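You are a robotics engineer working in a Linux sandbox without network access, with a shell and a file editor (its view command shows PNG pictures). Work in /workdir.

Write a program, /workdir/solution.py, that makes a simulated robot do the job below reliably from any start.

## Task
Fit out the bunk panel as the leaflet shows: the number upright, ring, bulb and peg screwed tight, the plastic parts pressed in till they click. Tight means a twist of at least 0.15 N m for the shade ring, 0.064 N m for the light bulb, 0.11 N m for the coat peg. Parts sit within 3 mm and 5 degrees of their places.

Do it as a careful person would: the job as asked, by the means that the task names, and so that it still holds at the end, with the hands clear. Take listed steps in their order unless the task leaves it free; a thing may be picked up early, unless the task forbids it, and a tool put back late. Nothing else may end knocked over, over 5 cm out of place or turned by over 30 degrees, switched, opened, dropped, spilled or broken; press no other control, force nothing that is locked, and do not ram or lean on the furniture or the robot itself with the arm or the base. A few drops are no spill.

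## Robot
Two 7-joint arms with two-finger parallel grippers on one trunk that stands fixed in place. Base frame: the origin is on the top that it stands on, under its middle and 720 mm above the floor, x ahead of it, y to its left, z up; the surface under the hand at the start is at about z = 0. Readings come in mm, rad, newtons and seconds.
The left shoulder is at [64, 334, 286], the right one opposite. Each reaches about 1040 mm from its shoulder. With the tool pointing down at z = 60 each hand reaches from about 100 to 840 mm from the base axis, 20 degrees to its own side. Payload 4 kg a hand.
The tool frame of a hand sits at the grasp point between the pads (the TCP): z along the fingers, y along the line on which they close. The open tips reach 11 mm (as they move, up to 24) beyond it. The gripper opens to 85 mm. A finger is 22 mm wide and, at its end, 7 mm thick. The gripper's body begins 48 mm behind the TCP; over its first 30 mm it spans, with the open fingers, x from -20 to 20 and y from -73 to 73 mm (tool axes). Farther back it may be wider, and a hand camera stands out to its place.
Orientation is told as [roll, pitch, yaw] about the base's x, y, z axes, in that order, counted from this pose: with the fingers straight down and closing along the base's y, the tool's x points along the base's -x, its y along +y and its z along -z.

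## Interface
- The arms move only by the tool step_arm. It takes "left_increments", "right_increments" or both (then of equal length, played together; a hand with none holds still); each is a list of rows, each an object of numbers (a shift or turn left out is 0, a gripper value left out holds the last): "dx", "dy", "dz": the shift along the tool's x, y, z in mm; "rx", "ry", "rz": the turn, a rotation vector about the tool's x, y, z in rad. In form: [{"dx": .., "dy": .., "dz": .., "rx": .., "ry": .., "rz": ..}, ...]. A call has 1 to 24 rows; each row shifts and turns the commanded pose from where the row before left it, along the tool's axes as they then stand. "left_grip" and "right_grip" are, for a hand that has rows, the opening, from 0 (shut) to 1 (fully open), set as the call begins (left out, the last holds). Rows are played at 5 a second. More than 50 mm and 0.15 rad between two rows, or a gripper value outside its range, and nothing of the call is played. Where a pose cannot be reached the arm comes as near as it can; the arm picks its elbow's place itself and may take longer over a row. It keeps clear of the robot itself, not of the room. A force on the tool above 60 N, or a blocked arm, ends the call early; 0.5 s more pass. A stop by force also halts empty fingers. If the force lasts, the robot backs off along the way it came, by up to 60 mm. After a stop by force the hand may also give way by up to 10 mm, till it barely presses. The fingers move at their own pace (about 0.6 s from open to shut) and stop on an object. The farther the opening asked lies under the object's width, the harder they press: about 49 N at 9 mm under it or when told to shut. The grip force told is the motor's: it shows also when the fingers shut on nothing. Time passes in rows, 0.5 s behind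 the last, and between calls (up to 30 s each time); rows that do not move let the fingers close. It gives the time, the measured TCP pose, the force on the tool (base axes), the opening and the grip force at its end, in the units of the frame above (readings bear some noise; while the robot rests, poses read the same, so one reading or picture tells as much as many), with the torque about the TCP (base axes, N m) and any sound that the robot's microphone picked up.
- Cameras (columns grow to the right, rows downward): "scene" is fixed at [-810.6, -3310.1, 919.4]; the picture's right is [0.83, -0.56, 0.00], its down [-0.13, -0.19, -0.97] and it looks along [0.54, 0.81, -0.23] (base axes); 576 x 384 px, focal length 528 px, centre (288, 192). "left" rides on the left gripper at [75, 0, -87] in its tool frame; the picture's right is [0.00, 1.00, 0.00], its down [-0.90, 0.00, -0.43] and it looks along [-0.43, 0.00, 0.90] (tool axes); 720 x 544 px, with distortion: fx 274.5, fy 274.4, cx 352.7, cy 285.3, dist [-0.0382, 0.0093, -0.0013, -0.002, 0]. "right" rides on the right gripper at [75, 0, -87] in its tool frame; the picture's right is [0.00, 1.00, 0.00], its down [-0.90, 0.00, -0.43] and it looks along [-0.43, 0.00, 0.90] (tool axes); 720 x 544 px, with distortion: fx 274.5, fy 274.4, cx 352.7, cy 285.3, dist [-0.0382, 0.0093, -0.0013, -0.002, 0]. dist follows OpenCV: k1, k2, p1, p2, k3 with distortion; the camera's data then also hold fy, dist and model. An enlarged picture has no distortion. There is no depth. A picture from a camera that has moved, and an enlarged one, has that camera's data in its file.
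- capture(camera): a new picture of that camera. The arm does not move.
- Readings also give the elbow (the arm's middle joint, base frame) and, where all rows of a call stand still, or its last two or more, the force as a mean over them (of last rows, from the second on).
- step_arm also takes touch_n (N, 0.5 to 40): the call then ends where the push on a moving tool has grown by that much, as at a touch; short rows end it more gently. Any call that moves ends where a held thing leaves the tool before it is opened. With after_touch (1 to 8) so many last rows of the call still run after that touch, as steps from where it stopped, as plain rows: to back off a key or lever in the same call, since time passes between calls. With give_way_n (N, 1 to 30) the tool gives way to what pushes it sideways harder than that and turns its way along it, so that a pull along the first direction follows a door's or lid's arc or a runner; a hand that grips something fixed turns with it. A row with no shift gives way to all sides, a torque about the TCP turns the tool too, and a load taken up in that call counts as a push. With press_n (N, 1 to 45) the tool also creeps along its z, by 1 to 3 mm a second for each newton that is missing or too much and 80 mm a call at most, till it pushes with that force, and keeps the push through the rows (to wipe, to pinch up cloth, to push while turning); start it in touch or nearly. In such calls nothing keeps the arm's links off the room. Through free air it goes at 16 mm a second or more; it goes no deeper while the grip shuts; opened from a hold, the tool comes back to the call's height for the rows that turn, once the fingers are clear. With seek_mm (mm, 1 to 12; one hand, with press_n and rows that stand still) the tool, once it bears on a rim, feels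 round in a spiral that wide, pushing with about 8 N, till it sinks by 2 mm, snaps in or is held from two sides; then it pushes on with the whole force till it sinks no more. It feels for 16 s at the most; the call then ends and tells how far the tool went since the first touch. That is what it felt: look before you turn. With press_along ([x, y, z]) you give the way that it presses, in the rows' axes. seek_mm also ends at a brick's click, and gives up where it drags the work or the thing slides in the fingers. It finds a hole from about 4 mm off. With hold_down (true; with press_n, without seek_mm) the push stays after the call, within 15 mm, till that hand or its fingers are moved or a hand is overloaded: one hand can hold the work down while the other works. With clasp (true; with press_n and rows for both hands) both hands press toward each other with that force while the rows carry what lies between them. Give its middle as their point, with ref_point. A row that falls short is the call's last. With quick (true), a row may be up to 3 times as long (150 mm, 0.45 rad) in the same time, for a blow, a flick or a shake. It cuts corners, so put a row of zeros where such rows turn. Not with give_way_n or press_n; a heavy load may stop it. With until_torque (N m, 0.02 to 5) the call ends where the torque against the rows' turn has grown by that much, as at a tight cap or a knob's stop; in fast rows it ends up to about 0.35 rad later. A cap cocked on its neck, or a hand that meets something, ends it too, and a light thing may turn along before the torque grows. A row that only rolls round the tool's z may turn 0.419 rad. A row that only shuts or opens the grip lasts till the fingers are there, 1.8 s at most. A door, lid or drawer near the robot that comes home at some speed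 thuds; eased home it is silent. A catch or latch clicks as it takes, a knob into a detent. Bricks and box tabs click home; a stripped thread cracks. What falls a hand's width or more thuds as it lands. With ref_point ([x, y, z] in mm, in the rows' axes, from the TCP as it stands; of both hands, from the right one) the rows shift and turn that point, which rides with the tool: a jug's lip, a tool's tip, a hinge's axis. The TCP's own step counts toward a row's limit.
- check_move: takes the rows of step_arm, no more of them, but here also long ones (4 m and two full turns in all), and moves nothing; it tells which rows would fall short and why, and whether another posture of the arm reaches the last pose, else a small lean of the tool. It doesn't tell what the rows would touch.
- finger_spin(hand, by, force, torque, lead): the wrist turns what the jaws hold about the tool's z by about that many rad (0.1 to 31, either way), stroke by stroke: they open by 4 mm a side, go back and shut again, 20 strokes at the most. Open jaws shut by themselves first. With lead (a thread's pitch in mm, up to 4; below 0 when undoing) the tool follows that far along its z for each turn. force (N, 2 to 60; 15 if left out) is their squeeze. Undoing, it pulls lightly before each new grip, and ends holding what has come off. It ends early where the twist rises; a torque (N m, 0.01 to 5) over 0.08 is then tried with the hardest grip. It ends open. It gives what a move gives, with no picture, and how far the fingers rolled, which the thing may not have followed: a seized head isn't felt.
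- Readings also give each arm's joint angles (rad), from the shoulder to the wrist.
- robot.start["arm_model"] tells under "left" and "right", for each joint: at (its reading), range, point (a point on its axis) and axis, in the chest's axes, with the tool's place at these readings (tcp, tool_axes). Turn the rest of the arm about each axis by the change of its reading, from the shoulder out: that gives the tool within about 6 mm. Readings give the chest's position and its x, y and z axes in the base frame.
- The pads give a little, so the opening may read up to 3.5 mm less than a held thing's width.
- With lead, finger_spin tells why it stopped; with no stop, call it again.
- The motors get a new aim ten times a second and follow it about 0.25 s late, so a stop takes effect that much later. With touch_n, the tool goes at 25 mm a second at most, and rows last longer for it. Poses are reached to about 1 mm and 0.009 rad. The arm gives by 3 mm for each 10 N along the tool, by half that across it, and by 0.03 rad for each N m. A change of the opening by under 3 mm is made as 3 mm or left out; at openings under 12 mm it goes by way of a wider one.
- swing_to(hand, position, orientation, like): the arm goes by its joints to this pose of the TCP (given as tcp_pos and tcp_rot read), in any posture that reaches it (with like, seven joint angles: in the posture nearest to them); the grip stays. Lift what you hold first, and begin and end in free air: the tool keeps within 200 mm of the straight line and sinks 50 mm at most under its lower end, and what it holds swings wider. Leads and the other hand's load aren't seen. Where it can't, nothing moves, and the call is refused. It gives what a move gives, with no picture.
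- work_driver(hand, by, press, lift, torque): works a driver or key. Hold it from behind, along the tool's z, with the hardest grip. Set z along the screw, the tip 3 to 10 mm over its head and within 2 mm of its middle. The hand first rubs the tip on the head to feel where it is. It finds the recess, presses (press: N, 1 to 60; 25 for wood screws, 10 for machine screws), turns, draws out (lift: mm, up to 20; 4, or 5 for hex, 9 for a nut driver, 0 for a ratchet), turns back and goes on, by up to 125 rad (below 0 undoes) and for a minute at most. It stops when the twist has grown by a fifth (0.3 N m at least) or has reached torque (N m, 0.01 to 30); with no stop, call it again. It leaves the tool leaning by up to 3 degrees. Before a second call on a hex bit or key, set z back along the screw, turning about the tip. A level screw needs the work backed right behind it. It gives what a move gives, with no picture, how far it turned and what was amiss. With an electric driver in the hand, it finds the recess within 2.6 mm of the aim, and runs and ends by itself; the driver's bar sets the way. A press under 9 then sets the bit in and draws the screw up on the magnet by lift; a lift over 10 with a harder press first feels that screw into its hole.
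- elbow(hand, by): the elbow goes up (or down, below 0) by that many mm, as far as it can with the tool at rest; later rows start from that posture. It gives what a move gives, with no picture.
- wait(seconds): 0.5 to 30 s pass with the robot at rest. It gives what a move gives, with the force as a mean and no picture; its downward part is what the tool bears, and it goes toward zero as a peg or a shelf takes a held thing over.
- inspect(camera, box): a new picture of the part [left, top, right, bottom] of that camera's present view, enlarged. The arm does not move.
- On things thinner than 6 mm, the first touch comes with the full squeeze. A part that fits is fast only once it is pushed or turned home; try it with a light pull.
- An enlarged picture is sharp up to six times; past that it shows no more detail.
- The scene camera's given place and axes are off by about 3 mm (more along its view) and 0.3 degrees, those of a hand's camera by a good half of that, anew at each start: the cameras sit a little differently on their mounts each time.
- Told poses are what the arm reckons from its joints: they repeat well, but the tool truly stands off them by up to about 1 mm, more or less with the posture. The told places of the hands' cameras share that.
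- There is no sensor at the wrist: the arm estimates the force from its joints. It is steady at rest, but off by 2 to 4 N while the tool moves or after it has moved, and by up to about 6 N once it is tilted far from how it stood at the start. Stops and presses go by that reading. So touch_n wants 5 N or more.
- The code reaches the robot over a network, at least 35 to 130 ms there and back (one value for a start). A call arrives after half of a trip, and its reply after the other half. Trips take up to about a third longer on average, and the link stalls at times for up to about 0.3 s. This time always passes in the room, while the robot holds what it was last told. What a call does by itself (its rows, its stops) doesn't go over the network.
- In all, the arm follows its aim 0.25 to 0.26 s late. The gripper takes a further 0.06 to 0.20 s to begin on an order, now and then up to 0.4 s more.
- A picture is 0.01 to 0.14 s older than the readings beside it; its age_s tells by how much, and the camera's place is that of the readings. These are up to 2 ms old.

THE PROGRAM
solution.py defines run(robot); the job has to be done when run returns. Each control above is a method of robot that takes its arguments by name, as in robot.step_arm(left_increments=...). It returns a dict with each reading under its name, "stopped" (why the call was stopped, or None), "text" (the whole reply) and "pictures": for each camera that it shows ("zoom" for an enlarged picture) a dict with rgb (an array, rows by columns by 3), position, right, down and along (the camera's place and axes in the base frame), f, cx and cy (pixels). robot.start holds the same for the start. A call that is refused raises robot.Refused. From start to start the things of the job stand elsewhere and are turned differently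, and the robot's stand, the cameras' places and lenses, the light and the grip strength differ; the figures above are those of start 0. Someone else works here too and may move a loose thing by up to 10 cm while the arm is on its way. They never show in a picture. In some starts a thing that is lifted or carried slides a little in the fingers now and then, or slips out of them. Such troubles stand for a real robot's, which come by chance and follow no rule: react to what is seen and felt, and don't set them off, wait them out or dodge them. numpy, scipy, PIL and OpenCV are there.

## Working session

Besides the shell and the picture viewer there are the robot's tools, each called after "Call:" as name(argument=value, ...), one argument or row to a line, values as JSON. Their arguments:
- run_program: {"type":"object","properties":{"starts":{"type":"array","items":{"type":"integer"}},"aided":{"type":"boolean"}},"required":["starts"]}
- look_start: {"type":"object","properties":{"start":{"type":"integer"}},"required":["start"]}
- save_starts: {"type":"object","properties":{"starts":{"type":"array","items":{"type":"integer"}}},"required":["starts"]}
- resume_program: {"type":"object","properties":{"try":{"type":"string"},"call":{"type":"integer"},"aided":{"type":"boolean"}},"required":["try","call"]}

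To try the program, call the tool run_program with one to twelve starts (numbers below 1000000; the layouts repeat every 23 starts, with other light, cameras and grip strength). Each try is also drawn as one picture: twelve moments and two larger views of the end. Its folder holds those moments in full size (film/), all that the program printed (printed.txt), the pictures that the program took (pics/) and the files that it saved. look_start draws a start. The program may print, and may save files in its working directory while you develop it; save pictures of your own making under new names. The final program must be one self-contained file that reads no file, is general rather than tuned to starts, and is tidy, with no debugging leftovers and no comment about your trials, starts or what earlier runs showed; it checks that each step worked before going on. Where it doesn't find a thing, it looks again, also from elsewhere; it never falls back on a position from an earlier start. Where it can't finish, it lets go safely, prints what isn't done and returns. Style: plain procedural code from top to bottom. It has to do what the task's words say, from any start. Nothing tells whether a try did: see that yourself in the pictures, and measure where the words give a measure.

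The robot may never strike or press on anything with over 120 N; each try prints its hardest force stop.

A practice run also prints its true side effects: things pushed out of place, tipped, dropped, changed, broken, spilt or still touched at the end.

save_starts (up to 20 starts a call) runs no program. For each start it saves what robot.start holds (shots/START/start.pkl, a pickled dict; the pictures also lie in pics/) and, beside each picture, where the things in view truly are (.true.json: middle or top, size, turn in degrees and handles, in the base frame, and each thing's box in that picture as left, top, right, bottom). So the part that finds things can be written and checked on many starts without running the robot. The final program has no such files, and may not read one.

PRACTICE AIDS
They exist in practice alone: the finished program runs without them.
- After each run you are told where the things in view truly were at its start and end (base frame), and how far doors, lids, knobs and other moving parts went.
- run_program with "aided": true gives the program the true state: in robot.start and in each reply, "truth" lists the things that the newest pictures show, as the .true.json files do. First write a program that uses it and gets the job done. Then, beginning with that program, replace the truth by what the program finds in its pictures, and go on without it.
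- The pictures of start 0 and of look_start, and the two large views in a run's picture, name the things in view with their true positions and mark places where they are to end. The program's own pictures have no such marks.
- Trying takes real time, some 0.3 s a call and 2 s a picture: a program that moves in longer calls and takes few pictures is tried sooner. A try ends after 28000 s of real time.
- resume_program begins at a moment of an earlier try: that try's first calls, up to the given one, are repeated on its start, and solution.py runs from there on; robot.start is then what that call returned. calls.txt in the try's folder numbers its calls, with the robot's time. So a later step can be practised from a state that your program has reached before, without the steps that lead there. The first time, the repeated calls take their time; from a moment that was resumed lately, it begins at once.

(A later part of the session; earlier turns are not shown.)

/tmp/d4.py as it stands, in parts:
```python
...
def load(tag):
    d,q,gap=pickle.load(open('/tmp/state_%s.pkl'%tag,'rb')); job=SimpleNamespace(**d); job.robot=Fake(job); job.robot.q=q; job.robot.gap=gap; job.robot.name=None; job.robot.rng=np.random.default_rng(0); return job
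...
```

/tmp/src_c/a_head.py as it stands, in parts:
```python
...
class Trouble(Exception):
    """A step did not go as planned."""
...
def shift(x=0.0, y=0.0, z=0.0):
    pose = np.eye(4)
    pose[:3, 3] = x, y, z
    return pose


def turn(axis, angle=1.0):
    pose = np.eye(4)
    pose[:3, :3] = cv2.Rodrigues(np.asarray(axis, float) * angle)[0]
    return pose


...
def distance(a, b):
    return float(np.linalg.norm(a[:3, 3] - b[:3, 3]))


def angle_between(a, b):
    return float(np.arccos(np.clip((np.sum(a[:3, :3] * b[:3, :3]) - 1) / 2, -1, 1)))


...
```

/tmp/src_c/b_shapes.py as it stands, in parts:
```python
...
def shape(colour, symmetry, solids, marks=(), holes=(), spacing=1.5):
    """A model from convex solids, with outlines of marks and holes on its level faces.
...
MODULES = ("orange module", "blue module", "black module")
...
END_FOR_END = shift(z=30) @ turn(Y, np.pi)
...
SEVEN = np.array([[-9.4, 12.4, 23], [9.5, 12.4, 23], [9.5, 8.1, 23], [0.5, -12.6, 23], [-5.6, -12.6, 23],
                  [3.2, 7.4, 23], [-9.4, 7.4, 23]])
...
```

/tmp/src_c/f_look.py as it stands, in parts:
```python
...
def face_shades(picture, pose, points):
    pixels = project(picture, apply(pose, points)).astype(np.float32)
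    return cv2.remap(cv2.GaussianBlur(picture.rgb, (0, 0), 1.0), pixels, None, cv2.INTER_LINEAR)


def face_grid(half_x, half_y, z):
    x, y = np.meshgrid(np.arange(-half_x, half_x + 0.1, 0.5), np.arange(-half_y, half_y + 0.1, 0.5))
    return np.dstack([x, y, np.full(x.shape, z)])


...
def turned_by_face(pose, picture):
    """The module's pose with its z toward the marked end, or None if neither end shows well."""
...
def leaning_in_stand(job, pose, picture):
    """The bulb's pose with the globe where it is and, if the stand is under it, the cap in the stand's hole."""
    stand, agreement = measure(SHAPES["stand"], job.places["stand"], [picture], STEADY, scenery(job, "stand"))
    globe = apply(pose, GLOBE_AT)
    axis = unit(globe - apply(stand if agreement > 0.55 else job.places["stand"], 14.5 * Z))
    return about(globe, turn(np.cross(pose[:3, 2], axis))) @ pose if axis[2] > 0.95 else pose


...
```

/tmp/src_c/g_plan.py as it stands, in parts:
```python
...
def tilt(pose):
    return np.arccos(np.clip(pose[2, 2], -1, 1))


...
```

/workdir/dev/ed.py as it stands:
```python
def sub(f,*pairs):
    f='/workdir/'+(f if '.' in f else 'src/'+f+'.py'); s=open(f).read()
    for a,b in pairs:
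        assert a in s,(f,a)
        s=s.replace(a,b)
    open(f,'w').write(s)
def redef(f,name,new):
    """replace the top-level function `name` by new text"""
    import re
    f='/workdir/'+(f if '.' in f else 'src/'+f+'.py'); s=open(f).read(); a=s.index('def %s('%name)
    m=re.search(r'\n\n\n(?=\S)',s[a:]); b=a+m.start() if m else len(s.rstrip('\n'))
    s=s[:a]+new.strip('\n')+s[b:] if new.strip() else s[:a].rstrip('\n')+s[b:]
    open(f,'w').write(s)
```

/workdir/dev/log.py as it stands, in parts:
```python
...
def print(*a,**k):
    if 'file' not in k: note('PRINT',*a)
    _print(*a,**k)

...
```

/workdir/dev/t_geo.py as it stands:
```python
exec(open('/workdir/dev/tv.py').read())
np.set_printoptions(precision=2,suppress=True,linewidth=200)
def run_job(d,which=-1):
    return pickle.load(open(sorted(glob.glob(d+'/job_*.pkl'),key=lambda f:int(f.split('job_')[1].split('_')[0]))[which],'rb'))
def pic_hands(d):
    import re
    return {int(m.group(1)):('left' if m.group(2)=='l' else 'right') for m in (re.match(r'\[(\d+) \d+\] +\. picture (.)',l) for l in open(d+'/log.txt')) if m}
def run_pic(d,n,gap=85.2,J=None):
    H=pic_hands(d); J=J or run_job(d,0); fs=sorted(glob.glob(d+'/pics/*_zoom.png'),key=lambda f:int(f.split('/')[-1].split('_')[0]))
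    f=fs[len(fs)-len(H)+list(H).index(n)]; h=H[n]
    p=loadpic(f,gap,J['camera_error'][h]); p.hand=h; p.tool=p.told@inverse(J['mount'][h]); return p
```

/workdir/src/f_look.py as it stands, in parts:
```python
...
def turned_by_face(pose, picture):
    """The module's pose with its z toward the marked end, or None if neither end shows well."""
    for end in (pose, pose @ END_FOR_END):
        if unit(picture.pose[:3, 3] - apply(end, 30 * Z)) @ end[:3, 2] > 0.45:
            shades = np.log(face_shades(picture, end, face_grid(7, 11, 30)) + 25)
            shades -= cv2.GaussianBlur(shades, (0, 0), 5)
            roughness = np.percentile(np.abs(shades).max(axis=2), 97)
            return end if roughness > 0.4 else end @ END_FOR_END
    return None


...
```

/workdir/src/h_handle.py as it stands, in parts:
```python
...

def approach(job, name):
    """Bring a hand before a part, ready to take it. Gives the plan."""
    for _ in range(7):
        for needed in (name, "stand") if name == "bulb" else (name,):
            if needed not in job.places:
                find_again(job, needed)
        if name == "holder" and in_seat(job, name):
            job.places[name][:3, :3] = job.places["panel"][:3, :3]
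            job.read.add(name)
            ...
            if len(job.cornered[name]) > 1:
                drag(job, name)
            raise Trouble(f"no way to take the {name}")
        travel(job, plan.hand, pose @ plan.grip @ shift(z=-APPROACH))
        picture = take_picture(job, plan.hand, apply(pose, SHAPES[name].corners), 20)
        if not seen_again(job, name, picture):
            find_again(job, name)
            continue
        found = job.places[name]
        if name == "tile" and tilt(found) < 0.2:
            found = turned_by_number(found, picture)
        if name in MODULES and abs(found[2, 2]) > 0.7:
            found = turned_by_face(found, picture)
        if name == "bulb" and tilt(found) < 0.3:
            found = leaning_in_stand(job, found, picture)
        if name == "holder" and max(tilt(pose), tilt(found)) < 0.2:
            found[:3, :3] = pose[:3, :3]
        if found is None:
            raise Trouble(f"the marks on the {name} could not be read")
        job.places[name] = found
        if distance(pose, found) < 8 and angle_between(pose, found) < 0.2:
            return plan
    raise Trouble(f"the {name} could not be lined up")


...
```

```bash
cd /workdir; cp -r src /tmp/src_d; cat > /tmp/e.py <<'EOF'
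exec(open('/workdir/dev/ed.py').read())
redef('f_look','turned_by_number','''
def fine_detail(shades, width):
    """What is left of these shades without glare and shadow."""
    return shades - cv2.GaussianBlur(shades, (0, 0), width)


def turned_by_number(pose, picture):
    """The tile's pose with its y pointing up the number, or None if the number can't be read."""
    grid = face_grid(15, 15, 23)
    figure = np.zeros(grid.shape[:2], np.float32)
    cv2.fillPoly(figure, [np.rint(2 * SEVEN[:, :2] + 30).astype(np.int32)], 1)
    poses = [pose @ turn(Z, i * np.pi / 2) for i in range(4)]
    faces = [fine_detail(face_shades(picture, p, grid)[..., 1], 12) for p in poses]
    likeness = [np.corrcoef(face.ravel(), fine_detail(figure, 12).ravel())[0, 1] for face in faces]
    return poses[np.argmax(likeness)] if max(likeness) > 0.4 else None
''')
sub('f_look',('''            shades = np.log(face_shades(picture, end, face_grid(7, 11, 30)) + 25)
            shades -= cv2.GaussianBlur(shades, (0, 0), 5)
            roughness = np.percentile(np.abs(shades).max(axis=2), 97)
            return end if roughness > 0.4 else end @ END_FOR_END''','''            shades = fine_detail(np.log(face_shades(picture, end, face_grid(7, 11, 30)) + 25), 5)
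            roughness = np.percentile(np.abs(shades).max(axis=2), 97)
            return end if roughness > 0.13 else end @ END_FOR_END'''))
EOF
python3 /tmp/e.py; python3 - <<'EOF'
import pickle,numpy as np
R=pickle.load(open('/tmp/faces.pkl','rb'))
v=sorted((round(r[3],3),r[0],r[1],r[2],round(r[4],2),r[5]) for r in R)
print(len(v)); print([x for x in v if 0.05<x[0]<0.55])
EOF
ls runs/034_start97/pics | head -30; ls runs/034_start97
```

```text
589
[(0.051, 't52', 263, 'orange', np.float64(0.69), np.False_), (0.051, 't70', 392, 'black', np.float64(0.63), np.False_), (0.051, 't88', 414, 'black', np.float64(0.63), np.False_), (0.051, 't92', 402, 'blue', np.float64(0.69), np.False_), (0.052, 't52', 277, 'orange', np.float64(0.69), np.False_), (0.052, 't53', 220, 'orange', np.float64(0.63), np.False_), (0.052, 't78', 186, 'orange', np.float64(0.78), np.False_), (0.052, 't83', 349, 'black', np.float64(0.63), np.False_), (0.053, '101', 396, 'black', np.float64(0.59), np.False_), (0.053, 't51', 251, 'blue', np.float64(0.57), np.False_), (0.053, 't52', 229, 'orange', np.float64(0.69), np.False_), (0.053, 't52', 236, 'orange', np.float64(0.69), np.False_), (0.053, 't52', 250, 'orange', np.float64(0.69), np.False_), (0.053, 't70', 394, 'black', np.float64(0.58), np.False_), (0.053, 't84', 194, 'orange', np.float64(0.69), np.False_), (0.053, 't96', 376, 'black', np.float64(0.69), np.False_), (0.054, 't52', 243, 'orange', np.float64(0.69), np.False_), (0.054, 't52', 270, 'orange', np.float64(0.69), np.False_), (0.055, 't52', 284, 'orange', np.float64(0.69), np.False_), (0.056, '100', 366, 'black', np.float64(0.7), np.False_), (0.056, 't52', 257, 'orange', np.float64(0.69), np.False_), (0.057, '105', 266, 'blue', np.float64(0.58), np.False_), (0.057, 't69', 190, 'orange', np.float64(0.64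), np.False_), (0.057, 't83', 277, 'blue', np.float64(0.63), np.False_), (0.059, 't46', 201, 'orange', np.float64(0.64), np.False_), (0.059, 't46', 374, 'black', np.float64(0.69), np.False_), (0.06, 't75', 254, 'orange', np.float64(0.64), np.False_), (0.061, 't59', 261, 'blue', np.float64(0.63), np.False_), (0.061, 't91', 316, 'black', np.float64(0.63), np.False_), (0.062, 't59', 267, 'blue', np.float64(0.58), np.False_), (0.062, 't91', 265, 'blue', np.float64(0.63), np.False_), (0.063, 't92', 201, 'orange', np.float64(0.61), np.False_), (0.063, 't95', 191, 'orange', np.float64(0.69), np.False_), (0.064, 't61', 247, 'orange', np.float64(0.57), np.False_), (0.064, 't83', 284, 'blue', np.float64(0.57), np.False_), (0.065, 't61', 245, 'orange', np.float64(0.62), np.False_), (0.066, 't52', 222, 'orange', np.float64(0.69), np.False_), (0.068, 't72', 181, 'orange', np.float64(0.69), np.False_), (0.071, 't82', 280, 'blue', np.float64(0.57), np.False_), (0.072, 't98', 201, 'orange', np.float64(0.68), np.False_), (0.073, 't49', 200, 'orange', np.float64(0.68), np.False_), (0.075, 't92', 449, 'black', np.float64(0.68), np.False_), (0.201, 't85', 233, 'orange', np.float64(0.91), np.True_), (0.277, 't65', 529, 'orange', np.float64(0.92), np.True_), (0.294, 't58', 320, 'orange', np.float64(0.91), np.True_), (0.296, 't58', 308, 'orange', np.float64(0.91), np.True_), (0.334, 't85', 237, 'orange', np.float64(0.78), np.True_), (0.36, 't94', 275, 'orange', np.float64(0.91), np.True_), (0.384, 't94', 310, 'orange', np.float64(0.91), np.True_), (0.385, 't94', 289, 'orange', np.float64(0.91), np.True_), (0.39, 't81', 366, 'orange', np.float64(0.91), np.True_), (0.395, 't94', 261, 'orange', np.float64(0.91), np.True_), (0.396, 't94', 247, 'orange', np.float64(0.91), np.True_), (0.397, 't94',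 324, 'orange', np.float64(0.91), np.True_), (0.401, 't86', 234, 'orange', np.float64(0.92), np.True_), (0.408, 't66', 494, 'black', np.float64(0.92), np.True_), (0.408, 't71', 270, 'orange', np.float64(0.91), np.True_), (0.408, 't81', 373, 'orange', np.float64(0.91), np.True_), (0.414, 't81', 316, 'orange', np.float64(0.91), np.True_), (0.422, 't94', 338, 'orange', np.float64(0.91), np.True_), (0.434, 't65', 542, 'orange', np.float64(0.92), np.True_), (0.436, 't94', 317, 'orange', np.float64(0.92), np.True_), (0.439, 't63', 236, 'orange', np.float64(0.91), np.True_), (0.439, 't94', 254, 'orange', np.float64(0.92), np.True_), (0.446, 't94', 268, 'orange', np.float64(0.92), np.True_), (0.465, 't53', 241, 'orange', np.float64(0.91), np.True_), (0.467, '104', 414, 'blue', np.float64(0.91), np.True_), (0.468, 't92', 474, 'black', np.float64(0.92), np.True_), (0.47, 't81', 369, 'orange', np.float64(0.78), np.True_), (0.47, 't98', 303, 'orange', np.float64(0.91), np.True_), (0.474, 't94', 303, 'orange', np.float64(0.92), np.True_), (0.482, '102', 292, 'blue', np.float64(0.91), np.True_), (0.484, 't73', 362, 'blue', np.float64(0.91), np.True_), (0.487, 't85', 329, 'orange', np.float64(0.91), np.True_), (0.493, 't69', 409, 'black', np.float64(0.91), np.True_), (0.493, 't89', 401, 'black', np.float64(0.91), np.True_), (0.496, 't62', 364, 'blue', np.float64(0.91), np.True_), (0.502, 't94', 331, 'orange', np.float64(0.92), np.True_), (0.503, 't92', 424, 'blue', np.float64(0.91), np.True_), (0.514, 't79', 583, 'blue', np.float64(0.91), np.True_), (0.515, 't94', 282, 'orange', np.float64(0.92), np.True_), (0.519, 't68', 206, 'orange', np.float64(0.91), np.True_), (0.537, '100', 337, 'blue', np.float64(0.91), np.True_), (0.537, 't54', 345, 'blue', np.float64(0.91), np.True_), (0.537,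 't79', 601, 'blue', np.float64(0.91), np.True_), (0.54, 't99', 223, 'orange', np.float64(0.91), np.True_), (0.541, 't53', 396, 'black', np.float64(0.91), np.True_), (0.541, 't84', 234, 'orange', np.float64(0.91), np.True_)]
000_left.json
000_left.png
000_right.json
000_right.png
000_scene.json
000_scene.png
011_zoom.json
011_zoom.png
014_zoom.json
014_zoom.png
018_zoom.json
018_zoom.png
022_zoom.json
022_zoom.png
025_zoom.json
025_zoom.png
029_zoom.json
029_zoom.png
033_zoom.json
033_zoom.png
037_zoom.json
037_zoom.png
046_zoom.json
046_zoom.png
050_zoom.json
050_zoom.png
054_zoom.json
054_zoom.png
064_zoom.json
064_zoom.png
calls.txt
film
film.png
job_039_holder.pkl
job_071_shade.pkl
job_092_ring.pkl
job_1018_match_ring.pkl
job_1027_match_ring.pkl
job_1035_match_ring.pkl
job_1058_match_ring.pkl
job_1067_match_ring.pkl
job_107_match_ring.pkl
job_1084_match_ring.pkl
job_1092_match_ring.pkl
job_1092_ring.pkl
job_1102_match_ring.pkl
job_1121_match_ring.pkl
job_1130_match_ring.pkl
job_1147_match_ring.pkl
job_1156_match_ring.pkl
job_1162_match_ring.pkl
job_1180_match_ring.pkl
job_1189_match_ring.pkl
job_1207_match_ring.pkl
job_1215_match_ring.pkl
job_1234_match_ring.pkl
job_1243_match_ring.pkl
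job_1253_match_ring.pkl
job_1272_match_ring.pkl
job_1280_match_ring.pkl
job_1294_match_ring.pkl
job_1303_match_ring.pkl
job_130_match_ring.pkl
job_1321_match_ring.pkl
job_1330_match_ring.pkl
job_1340_match_ring.pkl
job_1359_match_ring.pkl
job_1368_match_ring.pkl
job_1386_match_ring.pkl
job_1395_match_ring.pkl
job_139_match_ring.pkl
job_1414_match_ring.pkl
job_1423_match_ring.pkl
job_157_match_ring.pkl
job_165_match_ring.pkl
job_183_match_ring.pkl
job_192_match_ring.pkl
job_200_match_ring.pkl
job_222_match_ring.pkl
job_231_match_ring.pkl
job_249_match_ring.pkl
job_258_match_ring.pkl
job_279_match_ring.pkl
job_288_match_ring.pkl
job_296_match_ring.pkl
job_317_match_ring.pkl
job_326_match_ring.pkl
job_344_match_ring.pkl
job_353_match_ring.pkl
job_371_match_ring.pkl
job_380_match_ring.pkl
job_388_match_ring.pkl
job_410_match_ring.pkl
job_418_match_ring.pkl
job_433_match_ring.pkl
job_442_match_ring.pkl
job_461_match_ring.pkl
job_470_match_ring.pkl
job_478_match_ring.pkl
job_499_match_ring.pkl
job_508_match_ring.pkl
job_526_match_ring.pkl
job_535_match_ring.pkl
job_553_match_ring.pkl
job_562_match_ring.pkl
job_570_match_ring.pkl
job_592_match_ring.pkl
job_601_match_ring.pkl
job_619_match_ring.pkl
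job_627_match_ring.pkl
job_647_match_ring.pkl
job_656_match_ring.pkl
job_668_match_ring.pkl
job_685_match_ring.pkl
job_694_match_ring.pkl
job_711_match_ring.pkl
job_720_match_ring.pkl
job_738_match_ring.pkl
job_747_match_ring.pkl
job_755_match_ring.pkl
job_777_match_ring.pkl
job_786_match_ring.pkl
job_803_match_ring.pkl
job_812_match_ring.pkl
job_831_match_ring.pkl
job_840_match_ring.pkl
job_848_match_ring.pkl
job_869_match_ring.pkl
job_878_match_ring.pkl
job_896_match_ring.pkl
job_904_match_ring.pkl
job_924_match_ring.pkl
job_933_match_ring.pkl
job_941_match_ring.pkl
job_963_match_ring.pkl
job_972_match_ring.pkl
job_990_match_ring.pkl
job_999_match_ring.pkl
log.txt
o042_seen_holder.jpg
o050_seen_holder.jpg
o058_base_holder.jpg
o058_held_holder.jpg
o059_base_holder.jpg
o070_base_.jpg
o070_seated_holder.jpg
o071_base_.jpg
o074_seen_shade.jpg
o082_base_shade.jpg
o082_held_shade.jpg
o083_base_shade.jpg
o091_base_.jpg
o091_seated_shade.jpg
o092_base_.jpg
o099_seen_ring.jpg
o1012_match_ring.jpg
o1014_match_ring.jpg
o1018_match_ring.jpg
o101_match_ring.jpg
o1022_match_ring.jpg
o1024_match_ring.jpg
o1027_match_ring.jpg
o1030_match_ring.jpg
o1033_match_ring.jpg
o1035_match_ring.jpg
o103_match_ring.jpg
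o1051_match_ring.jpg
o1054_match_ring.jpg
o1058_match_ring.jpg
o1062_match_ring.jpg
o1064_match_ring.jpg
o1067_match_ring.jpg
o1076_match_ring.jpg
o107_match_ring.jpg
o1081_match_ring.jpg
o1084_match_ring.jpg
o1087_match_ring.jpg
o1090_match_ring.jpg
o1092_match_ring.jpg
o1095_seen_ring.jpg
o1115_match_ring.jpg
o1118_match_ring.jpg
o1121_match_ring.jpg
o1125_match_ring.jpg
o1127_match_ring.jpg
o1130_match_ring.jpg
o1138_match_ring.jpg
o1143_match_ring.jpg
o1147_match_ring.jpg
o1151_match_ring.jpg
o1153_match_ring.jpg
o1156_match_ring.jpg
o1158_match_ring.jpg
o1160_match_ring.jpg
o1162_match_ring.jpg
o1174_match_ring.jpg
o1177_match_ring.jpg
o1180_match_ring.jpg
o1184_match_ring.jpg
o1186_match_ring.jpg
o1189_match_ring.jpg
o1198_match_ring.jpg
o1203_match_ring.jpg
o1207_match_ring.jpg
o1210_match_ring.jpg
o1212_match_ring.jpg
o1215_match_ring.jpg
o1228_match_ring.jpg
o1230_match_ring.jpg
o1234_match_ring.jpg
o1238_match_ring.jpg
o123_match_ring.jpg
o1240_match_ring.jpg
o1243_match_ring.jpg
o1248_match_ring.jpg
o1250_match_ring.jpg
o1253_match_ring.jpg
o1265_match_ring.jpg
o1268_match_ring.jpg
o126_match_ring.jpg
o1272_match_ring.jpg
o1275_match_ring.jpg
o1277_match_ring.jpg
o1280_match_ring.jpg
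o1286_match_ring.jpg
o1290_match_ring.jpg
o1294_match_ring.jpg
o1298_match_ring.jpg
o1300_match_ring.jpg
o1303_match_ring.jpg
o130_match_ring.jpg
o1315_match_ring.jpg
o1317_match_ring.jpg
o1321_match_ring.jpg
o1325_match_ring.jpg
o1327_match_ring.jpg
o1330_match_ring.jpg
o1335_match_ring.jpg
o1337_match_ring.jpg
o1340_match_ring.jpg
o134_match_ring.jpg
o1353_match_ring.jpg
o1356_match_ring.jpg
o1359_match_ring.jpg
o1363_match_ring.jpg
o1365_match_ring.jpg
o1368_match_ring.jpg
o136_match_ring.jpg
o1377_match_ring.jpg
o1382_match_ring.jpg
o1386_match_ring.jpg
o1389_match_ring.jpg
o1392_match_ring.jpg
o1395_match_ring.jpg
o139_match_ring.jpg
o1408_match_ring.jpg
o1411_match_ring.jpg
o1414_match_ring.jpg
o1418_match_ring.jpg
o1420_match_ring.jpg
o1423_match_ring.jpg
o148_match_ring.jpg
o153_match_ring.jpg
o157_match_ring.jpg
o160_match_ring.jpg
o163_match_ring.jpg
o165_match_ring.jpg
o178_match_ring.jpg
o180_match_ring.jpg
o183_match_ring.jpg
o187_match_ring.jpg
o189_match_ring.jpg
o192_match_ring.jpg
o195_match_ring.jpg
o198_match_ring.jpg
o200_match_ring.jpg
o216_match_ring.jpg
o219_match_ring.jpg
o222_match_ring.jpg
o226_match_ring.jpg
o228_match_ring.jpg
o231_match_ring.jpg
o240_match_ring.jpg
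o245_match_ring.jpg
o249_match_ring.jpg
o253_match_ring.jpg
o255_match_ring.jpg
o258_match_ring.jpg
o272_match_ring.jpg
o275_match_ring.jpg
o279_match_ring.jpg
o283_match_ring.jpg
o285_match_ring.jpg
o288_match_ring.jpg
o291_match_ring.jpg
o294_match_ring.jpg
o296_match_ring.jpg
o311_match_ring.jpg
o314_match_ring.jpg
o317_match_ring.jpg
o321_match_ring.jpg
o323_match_ring.jpg
o326_match_ring.jpg
o335_match_ring.jpg
o340_match_ring.jpg
o344_match_ring.jpg
o347_match_ring.jpg
o350_match_ring.jpg
o353_match_ring.jpg
o366_match_ring.jpg
o368_match_ring.jpg
o371_match_ring.jpg
o375_match_ring.jpg
o377_match_ring.jpg
o380_match_ring.jpg
o383_match_ring.jpg
o386_match_ring.jpg
o388_match_ring.jpg
o404_match_ring.jpg
o407_match_ring.jpg
o410_match_ring.jpg
o413_match_ring.jpg
o415_match_ring.jpg
o418_match_ring.jpg
o424_match_ring.jpg
o429_match_ring.jpg
o433_match_ring.jpg
o436_match_ring.jpg
o439_match_ring.jpg
o442_match_ring.jpg
o455_match_ring.jpg
o457_match_ring.jpg
o461_match_ring.jpg
o465_match_ring.jpg
o467_match_ring.jpg
o470_match_ring.jpg
o473_match_ring.jpg
o476_match_ring.jpg
o478_match_ring.jpg
o493_match_ring.jpg
o496_match_ring.jpg
o499_match_ring.jpg
o503_match_ring.jpg
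o505_match_ring.jpg
o508_match_ring.jpg
o517_match_ring.jpg
o522_match_ring.jpg
o526_match_ring.jpg
o529_match_ring.jpg
o532_match_ring.jpg
o535_match_ring.jpg
o548_match_ring.jpg
o550_match_ring.jpg
o553_match_ring.jpg
o557_match_ring.jpg
o559_match_ring.jpg
o562_match_ring.jpg
o565_match_ring.jpg
o568_match_ring.jpg
o570_match_ring.jpg
o586_match_ring.jpg
o589_match_ring.jpg
o592_match_ring.jpg
o596_match_ring.jpg
o598_match_ring.jpg
o601_match_ring.jpg
o610_match_ring.jpg
o615_match_ring.jpg
o619_match_ring.jpg
o622_match_ring.jpg
o625_match_ring.jpg
o627_match_ring.jpg
o641_match_ring.jpg
o643_match_ring.jpg
o647_match_ring.jpg
o651_match_ring.jpg
o653_match_ring.jpg
o656_match_ring.jpg
o662_match_ring.jpg
o665_match_ring.jpg
o668_match_ring.jpg
o679_match_ring.jpg
o682_match_ring.jpg
o685_match_ring.jpg
o689_match_ring.jpg
o691_match_ring.jpg
o694_match_ring.jpg
o703_match_ring.jpg
o707_match_ring.jpg
o711_match_ring.jpg
o714_match_ring.jpg
o717_match_ring.jpg
o720_match_ring.jpg
o732_match_ring.jpg
o734_match_ring.jpg
o738_match_ring.jpg
o742_match_ring.jpg
o744_match_ring.jpg
o747_match_ring.jpg
o750_match_ring.jpg
o753_match_ring.jpg
o755_match_ring.jpg
o771_match_ring.jpg
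o774_match_ring.jpg
o777_match_ring.jpg
o781_match_ring.jpg
o783_match_ring.jpg
o786_match_ring.jpg
o795_match_ring.jpg
o800_match_ring.jpg
o803_match_ring.jpg
o807_match_ring.jpg
o809_match_ring.jpg
o812_match_ring.jpg
o825_match_ring.jpg
o827_match_ring.jpg
o831_match_ring.jpg
o835_match_ring.jpg
o837_match_ring.jpg
o840_match_ring.jpg
o843_match_ring.jpg
o846_match_ring.jpg
o848_match_ring.jpg
o863_match_ring.jpg
o866_match_ring.jpg
o869_match_ring.jpg
o873_match_ring.jpg
o875_match_ring.jpg
o878_match_ring.jpg
o887_match_ring.jpg
o892_match_ring.jpg
o896_match_ring.jpg
o899_match_ring.jpg
o901_match_ring.jpg
o904_match_ring.jpg
o918_match_ring.jpg
o920_match_ring.jpg
o924_match_ring.jpg
o928_match_ring.jpg
o930_match_ring.jpg
o933_match_ring.jpg
o936_match_ring.jpg
o939_match_ring.jpg
o941_match_ring.jpg
o957_match_ring.jpg
o960_match_ring.jpg
o963_match_ring.jpg
o967_match_ring.jpg
o969_match_ring.jpg
o972_match_ring.jpg
o981_match_ring.jpg
o986_match_ring.jpg
o990_match_ring.jpg
o993_match_ring.jpg
o996_match_ring.jpg
o999_match_ring.jpg
pics
printed.txt
solution.py
```

```bash
cd /workdir; python3 dev/lg.py 034_start97 0 60 | cut -c1-220 | head -70; cat /tmp/h1.py | head -40
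```

```text
39  first_look
39 92s ===== holder
42  seen_again holder True a0.80 (263.6 -308.7 1 | 0 0 29)
42  look_from_aside holder True (263.6 -308.7 1 | 0 0 29)
50  seen_again holder True a0.94 (265.7 -308.8 0.3 | -0.1 -0.2 16.4)
50  approach holder left cost 3.3 open 42 lean 0/0 base panel from (265.7 -308.8 0.3 | 0 0 29) to (386.8 310.2 10 | 0 0 89.4)
54  low_way 27 poses z 71 65 65 78 91 89 65 66 91
58  held holder a0.77 (-0.9 -0.4 0.1 | -0.3 0.1 -0.1)
59  base panel a0.75 change (-2 1.3 -0.6 | 0.1 0 0)
59  base panel a0.68 change (0 -0.3 0.1 | -0.2 0 0.1)
exec(open('/workdir/dev/t_geo.py').read())
import re
def parse(t):
    v=[float(x) for x in t.replace('|',' ').split()]; T=shift(*v[:3]); T[:3,:3]=Rotation.from_euler('xyz',v[3:],degrees=True).as_matrix(); return T
def held_cases(d):
    J=None; last=None; first=False
    for l in open(d+'/log.txt'):
        m=re.match(r'\[(\d+) \d+\] ===== (.*)',l)
        if m: J=pickle.load(open(d+'/job_%03d_%s.pkl'%(int(m.group(1)),m.group(2).replace(' ','_')),'rb')); name=m.group(2); first=True
        m=re.search(r'gap (\S+) \S+ +part\(([^)]*)\)',l)
        if m: last=m
        m=re.match(r'\[(\d+) \d+\] measure_held',l)
        if m and first:
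            first=False; n=int(m.group(1)); p=run_pic(d,n,float(last.group(1)),J)
            job=SimpleNamespace(**J); job.places=dict(J['places']); job.places.pop(name,None)
            pose=J['places']['panel']@parse(last.group(2))
            job.held=SimpleNamespace(name=name,hand=p.hand,grip=inverse(pose)@p.tool,width=float(last.group(1)))
            yield n,name,job,p,pose
if __name__=='__main__':
  _m=measure
  def measure(*a,**k):
    r=_m(*a,**k); C.append(r); return r
  cnt=0
  for d in sys.argv[1:]:
    for n,name,job,p,pose in held_cases(d):
        tool_pose=lambda job,hand:p.tool
        C=[]; cnt+=1
        try: measure_held(job,p)
        except Trouble as e: print(d[5:],n,e,[round(c[1],2) for c in C]); continue
        new=held_pose(job); old=max((C[0],C[1]),key=lambda c:c[1])
        if distance(new,old[0])>0.8 or angle_between(new,old[0])>0.025:
            print(d[5:],n,name,'old %.2f'%old[1],fmt(inverse(pose)@old[0]),'new',fmt(inverse(pose)@new),[round(c[1],2) for c in C],[i for i,c in enumerate(C) if distance(c[0],new)<1e-6],flush=True)
            cv2.imwrite('/tmp/hh_%s_%d.png'%(d[-2:],n),overlay(p,[(SHAPES[name],new)]))
  print(cnt)
```

```bash
cd /workdir; cat > /tmp/e.py <<'EOF'
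exec(open('/workdir/dev/ed.py').read())
sub('h_handle',('''        found = job.places[name]
        if name == "tile" and tilt(found) < 0.2:
            found = turned_by_number(found, picture)
        if name in MODULES and abs(found[2, 2]) > 0.7:
            found = turned_by_face(found, picture)
        if name == "bulb" and tilt(found) < 0.3:
            found = leaning_in_stand(job, found, picture)
        if name == "holder" and max(tilt(pose), tilt(found)) < 0.2:
            found[:3, :3] = pose[:3, :3]
        if found is None:
            raise Trouble(f"the marks on the {name} could not be read")
        job.places[name] = found
        if distance(pose, found) < 8 and angle_between(pose, found) < 0.2:
            return plan
''','''        found = rightly_turned(job, name, pose, picture)
        if found is not None:
            job.places[name] = found
        elif plan.base == "panel":
            raise Trouble(f"the marks on the {name} could not be read")
        if distance(pose, job.places[name]) < 8 and angle_between(pose, job.places[name]) < 0.2:
            return plan
'''),('''def approach(job, name):''','''def rightly_turned(job, name, earlier, picture):
    """A part's pose, turned in the ways that its outline doesn't tell. None if its marks can't be read."""
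    pose = job.places[name]
    if name == "tile" and tilt(pose) < 0.2:
        return turned_by_number(pose, picture)
    if name in MODULES and abs(pose[2, 2]) > 0.7:
        return turned_by_face(pose, picture)
    if name == "bulb" and tilt(pose) < 0.3:
        return leaning_in_stand(job, pose, picture)
    if name == "holder" and max(tilt(earlier), tilt(pose)) < 0.2:
        return shift(*(pose - earlier)[:3, 3]) @ earlier
    return pose


def approach(job, name):'''))
EOF
python3 /tmp/e.py; python3 - <<'EOF'
import cv2,numpy as np
d='/workdir/runs/034_start97/pics/'
ims=[cv2.imread(d+n) for n in ('011_zoom.png','014_zoom.png','018_zoom.png','022_zoom.png','025_zoom.png','029_zoom.png')]
ims=[cv2.resize(i,(600,453)) for i in ims]
cv2.imwrite('/tmp/m.png',np.vstack([np.hstack(ims[:3]),np.hstack(ims[3:])]))
EOF
cat src/e_travel.py | head -150
```

```text
# ---------------------------------------------------------------- keeping clear

PARKED = {hand: shift(300, side * 565, 330) @ turn(Z, -side * np.pi / 2) @ DOWN for hand, side in zip(HANDS, (1, -1))}


@lru_cache(maxsize=None)
def hand_spheres(*gaps):
    """Spheres (x, y, z, radius) in the tool's frame that cover the hand at each of these openings."""
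    half = [(0, 50, -68, 23), (0, 18, -68, 23), (0, 48, -90, 18), (58, 18, -158, 38)]
    half += [(-47, 10, z, 11.5) for z in (-88, -108)]
    for gap in gaps:
        tip, pad = tip_reach(gap), gap / 2
        half += [(x, pad + y, tip - 1, 1) for x in (-10, -3, 3, 10) for y in (1, 6)]
        half += [(x, pad + 3.5, tip - z, 3.5) for x in (-7.5, 0, 7.5) for z in (5, 12, 19, 26, 34)]
        half += [(0, pad + 8, tip - z, 7.5) for z in (14, 24, 34)]
        half += [(x, pad + 18, tip - 54, 17) for x in (-5, 5)]
    body = [(82, 0, -103, 30), (50, 0, -108, 25), (0, 0, -108, 44)] + [(0, 0, -z, 55) for z in (150, 190, 230, 270)]
    return np.vstack([half, np.array(half) * [1, -1, 1, 1], body])


def carried_spheres(job, hand):
    """Spheres in the tool's frame that cover the hand as it is, with what it holds."""
    spheres = hand_spheres(round(finger_gap(job, hand)))
    if job.held is None or job.held.hand != hand:
        return spheres
    outline = SHAPES[job.held.name].edges[:, 0]
    outline = apply(inverse(job.held.grip), outline[::len(outline) // 150 + 1])
    return np.vstack([spheres, np.column_stack([outline, np.zeros(len(outline))])])


def clearance(job, centres, radii, skip=()):
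    """The least room between these spheres and the things on the table, up to 40 mm."""
    least = 40.0
    for model, pose in [(FIXTURES, np.eye(4)), *scenery(job, *skip)]:
        local = (centres - pose[:3, 3]) @ pose[:3, :3]
        near = np.linalg.norm(local - model.middle, axis=1) - radii < model.radius + least
        if near.any():
            least = min(least, np.min(outside(model, local[near]) - radii[near]))
    return least


def scenery(job, *skip):
    """The models and poses of all the things whose places are known, but for these."""
    return [(SHAPES[name], pose) for name, pose in job.places.items() if name not in skip]


def other_hand(hand):
    return HANDS[1 - HANDS.index(hand)]


def arm_spheres(job, hand, tool, spheres, joints):
    """Centres and radii of spheres that cover the hand at this pose, and the arm behind it."""
    elbow, wrist = forward(job, hand, joints)[0], apply(tool, [0, 0, -HAND_LENGTH])
    arm = np.vstack([np.linspace(shoulder(job, hand), elbow, 7)[3:], np.linspace(elbow, wrist, 6)[1:]])
    return np.vstack([apply(tool, spheres[:, :3]), arm]), np.r_[spheres[:, 3], np.full(len(arm), 60)]


def over_table(tool, spheres):
    return np.min(spheres[:, :3] @ tool[2, :3] - spheres[:, 3]) + tool[2, 3]


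def room_at(job, hand, tool, spheres, skip=(), joints=None):
    """The room that hand and arm have with the tool at this pose; below 0 where they don't fit or reach."""
    if joints is None and over_table(tool, spheres) > 1:
        joints = posture(job, hand, tool)
    if joints is None or over_table(tool, spheres) <= 1:
        return -100.0
    centres, radii = arm_spheres(job, hand, tool, spheres, joints)
    parked, parked_radii = job.parked[other_hand(hand)]
    return min(clearance(job, centres, radii, skip), np.min(cdist(centres, parked) - radii[:, None] - parked_radii))


def straight_way(job, hand, joints, start, goal, spheres, margin=12):
    """The joint angles at the end of a straight move, or None if it isn't clear."""
    last = follow(job, hand, joints, goal)
    if last is None:
        return None
    rooms = [room_at(job, hand, between(start, goal, share), spheres, joints=joints + share * (last - joints))
             for share in np.linspace(0, 1, int(distance(start, goal) / 20 + angle_between(start, goal) / 0.15) + 2)]
    return last if min(rooms) >= min(margin, rooms[0] - 1, rooms[-1] - 1) else None


def sweep(first, last):
    """About how far the hand goes in a swing between these postures."""
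    return np.linalg.norm((last - first) * [700, 700, 350, 550, 250, 350, 100])


def swing_room(job, hand, joints, spheres):
    tool = forward(job, hand, joints)[1]
    room = min(room_at(job, hand, tool, spheres, joints=joints), over_table(tool, spheres))
    return room if np.all((tool[:3, 3] > [*TABLE_LOW - 100, 0]) & (tool[:3, 3] < [*TABLE_HIGH, 520])) else -100.0


def swing_route(job, hand, first, last, spheres, margin, tries):
    """Postures that lead from the first to the last by swings with this much room, or None.

    Where the direct swing isn't clear, random routes are grown from both ends till they meet.
    """
    ends = [(end, max(swing_room(job, hand, end, spheres), 1) - 1) for end in (first, last)]

    def farthest(start, aim):
        share, room, reached = 0.0, 10, start
        while share < 1:
            share = min(1.0, share + max(room, 6) / (sweep(start, aim) + 1))
            joints = start + share * (aim - start)
            room = swing_room(job, hand, joints, spheres)
            if room < min(margin, *(there + 0.04 * sweep(joints, end) for end, there in ends)):
                return reached
            reached = joints
        return aim

    route, trees = [first, last] if farthest(first, last) is last else None, ([[first]], [[last]])
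    for i in range(tries if route is None else 0):
        scatter = job.random.normal(size=7) * [0.4, 0.4, 0, 0.4, 0.8, 0.8, 0.5] * job.random.uniform(0.2, 1.5)
        aim = np.clip(first + job.random.beta(0.4, 0.4) * (last - first) + scatter, JOINT_LOW, JOINT_HIGH)
        for tree in trees[::1 if i % 2 else -1]:
            branch = min(tree, key=lambda branch: sweep(branch[-1], aim))
            aim = farthest(branch[-1], aim)
            if aim is not branch[-1]:
                tree.append(branch + [aim])
        if trees[0][-1][-1] is trees[1][-1][-1]:
            route = trees[0][-1] + trees[1][-1][-2::-1]
            break
    if route is None:
        return None
    short = [0]
    while short[-1] < len(route) - 1:
        short.append(next(k for k in range(len(route) - 1, 0, -1)
                          if k == short[-1] + 1 or farthest(route[short[-1]], route[k]) is route[k]))
    return [route[k] for k in short[1:]]


def swing_along(job, hand, route):
    """Swing through these postures, in arcs gentle enough for the robot to take as they are. Tells whether it did."""
    for joints in route:
        path = np.array([forward(job, hand, on)[1][:3, 3] for on in np.linspace(joints_now(job, hand), joints, 20)])
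        bulge = np.linalg.norm(path - np.linspace(path[0], path[-1], len(path)), axis=1).max()
        sag = min(path[0, 2], path[-1, 2]) - path[:, 2].min()
        stages = np.linspace(joints_now(job, hand), joints, int(np.sqrt(max(bulge / 150, sag / 30))) + 2)
        if not all(swing(job, hand, stage) for stage in stages[1:]):
            return False
    return True


def raised(job, hand, pose, height):
    """The pose lifted to this height, and drawn toward the shoulder if the arm's reach asks for it."""
    pose = shift(z=max(0.0, height - pose[2, 3])) @ pose
    inward = unit((shoulder(job, hand) - apply(pose, [0, 0, -HAND_LENGTH])) * [1, 1, 0])
```

View /tmp/m.png

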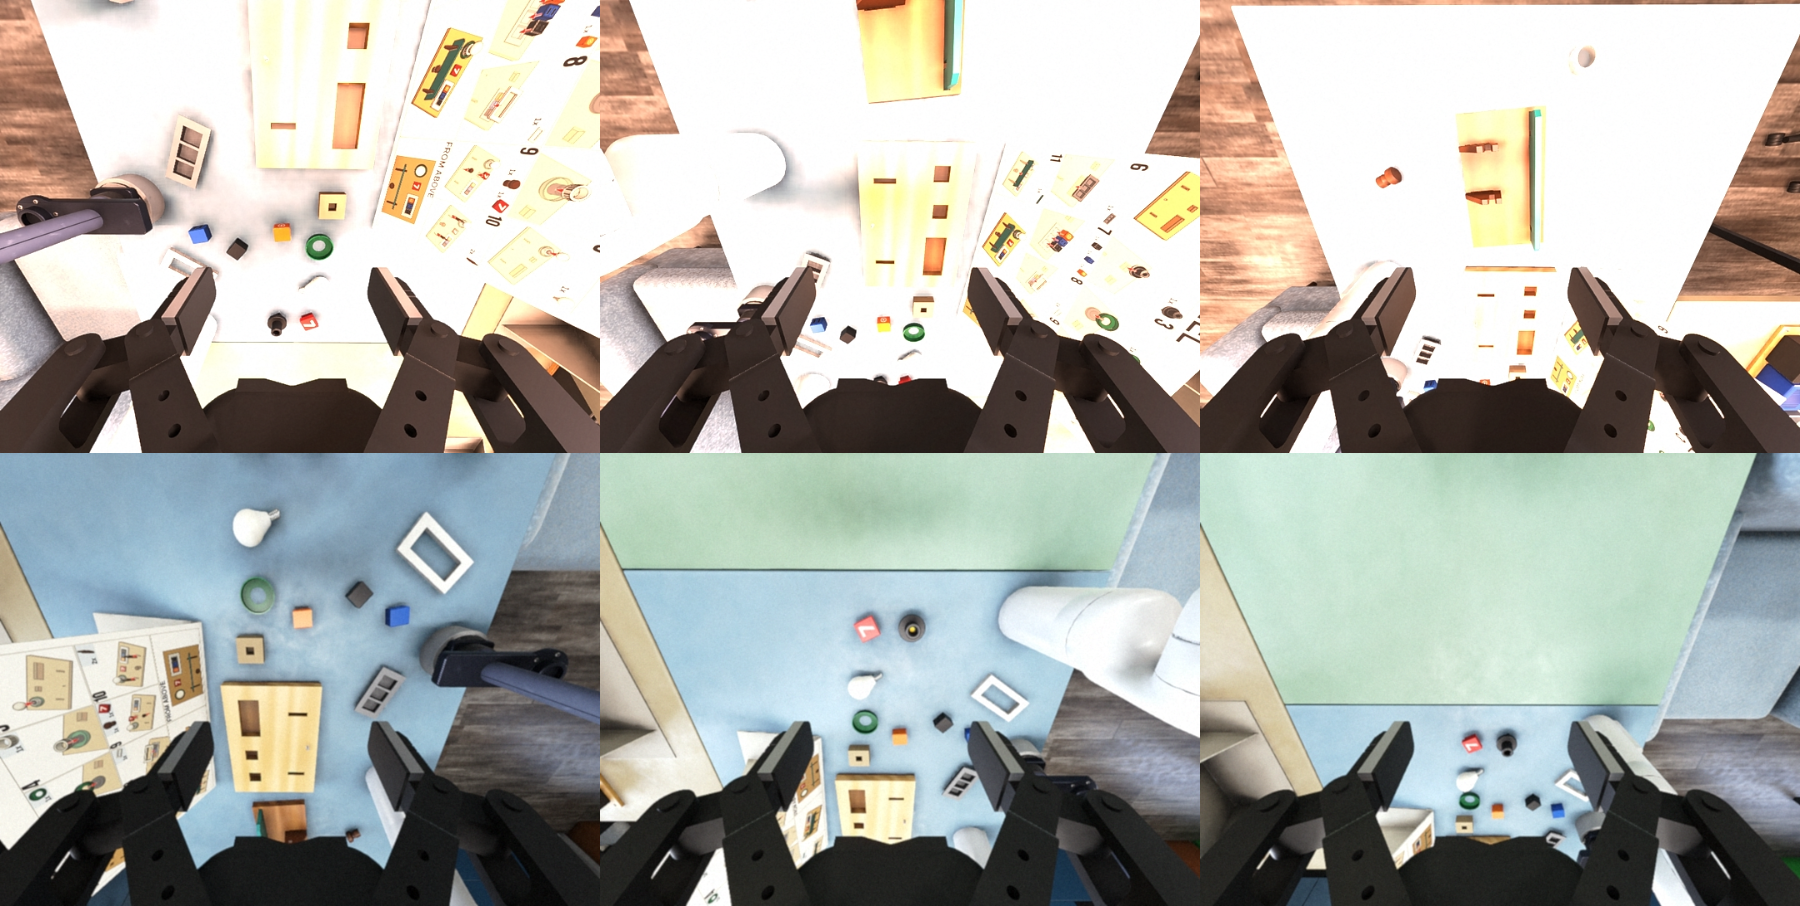

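```bash
cd /workdir; ./mk.sh; grep -n "found\[" src/h_handle.py; cat dev/log.py | grep -n "turned_by\|leaning" | head; (time OMP_NUM_THREADS=1 timeout 550 python3 dev/t_sim.py 0 5) 2>&1 | tail -20
```

```text
0 cpu 28 sim 1065 high 97 takes 23 {} {} All parts are fitted.
5 cpu 38 sim 1184 high 132 takes 24 {'rrt18': 2} {} All parts are fitted.

real	1m6.524s
user	1m6.445s
sys	0m0.064s
```

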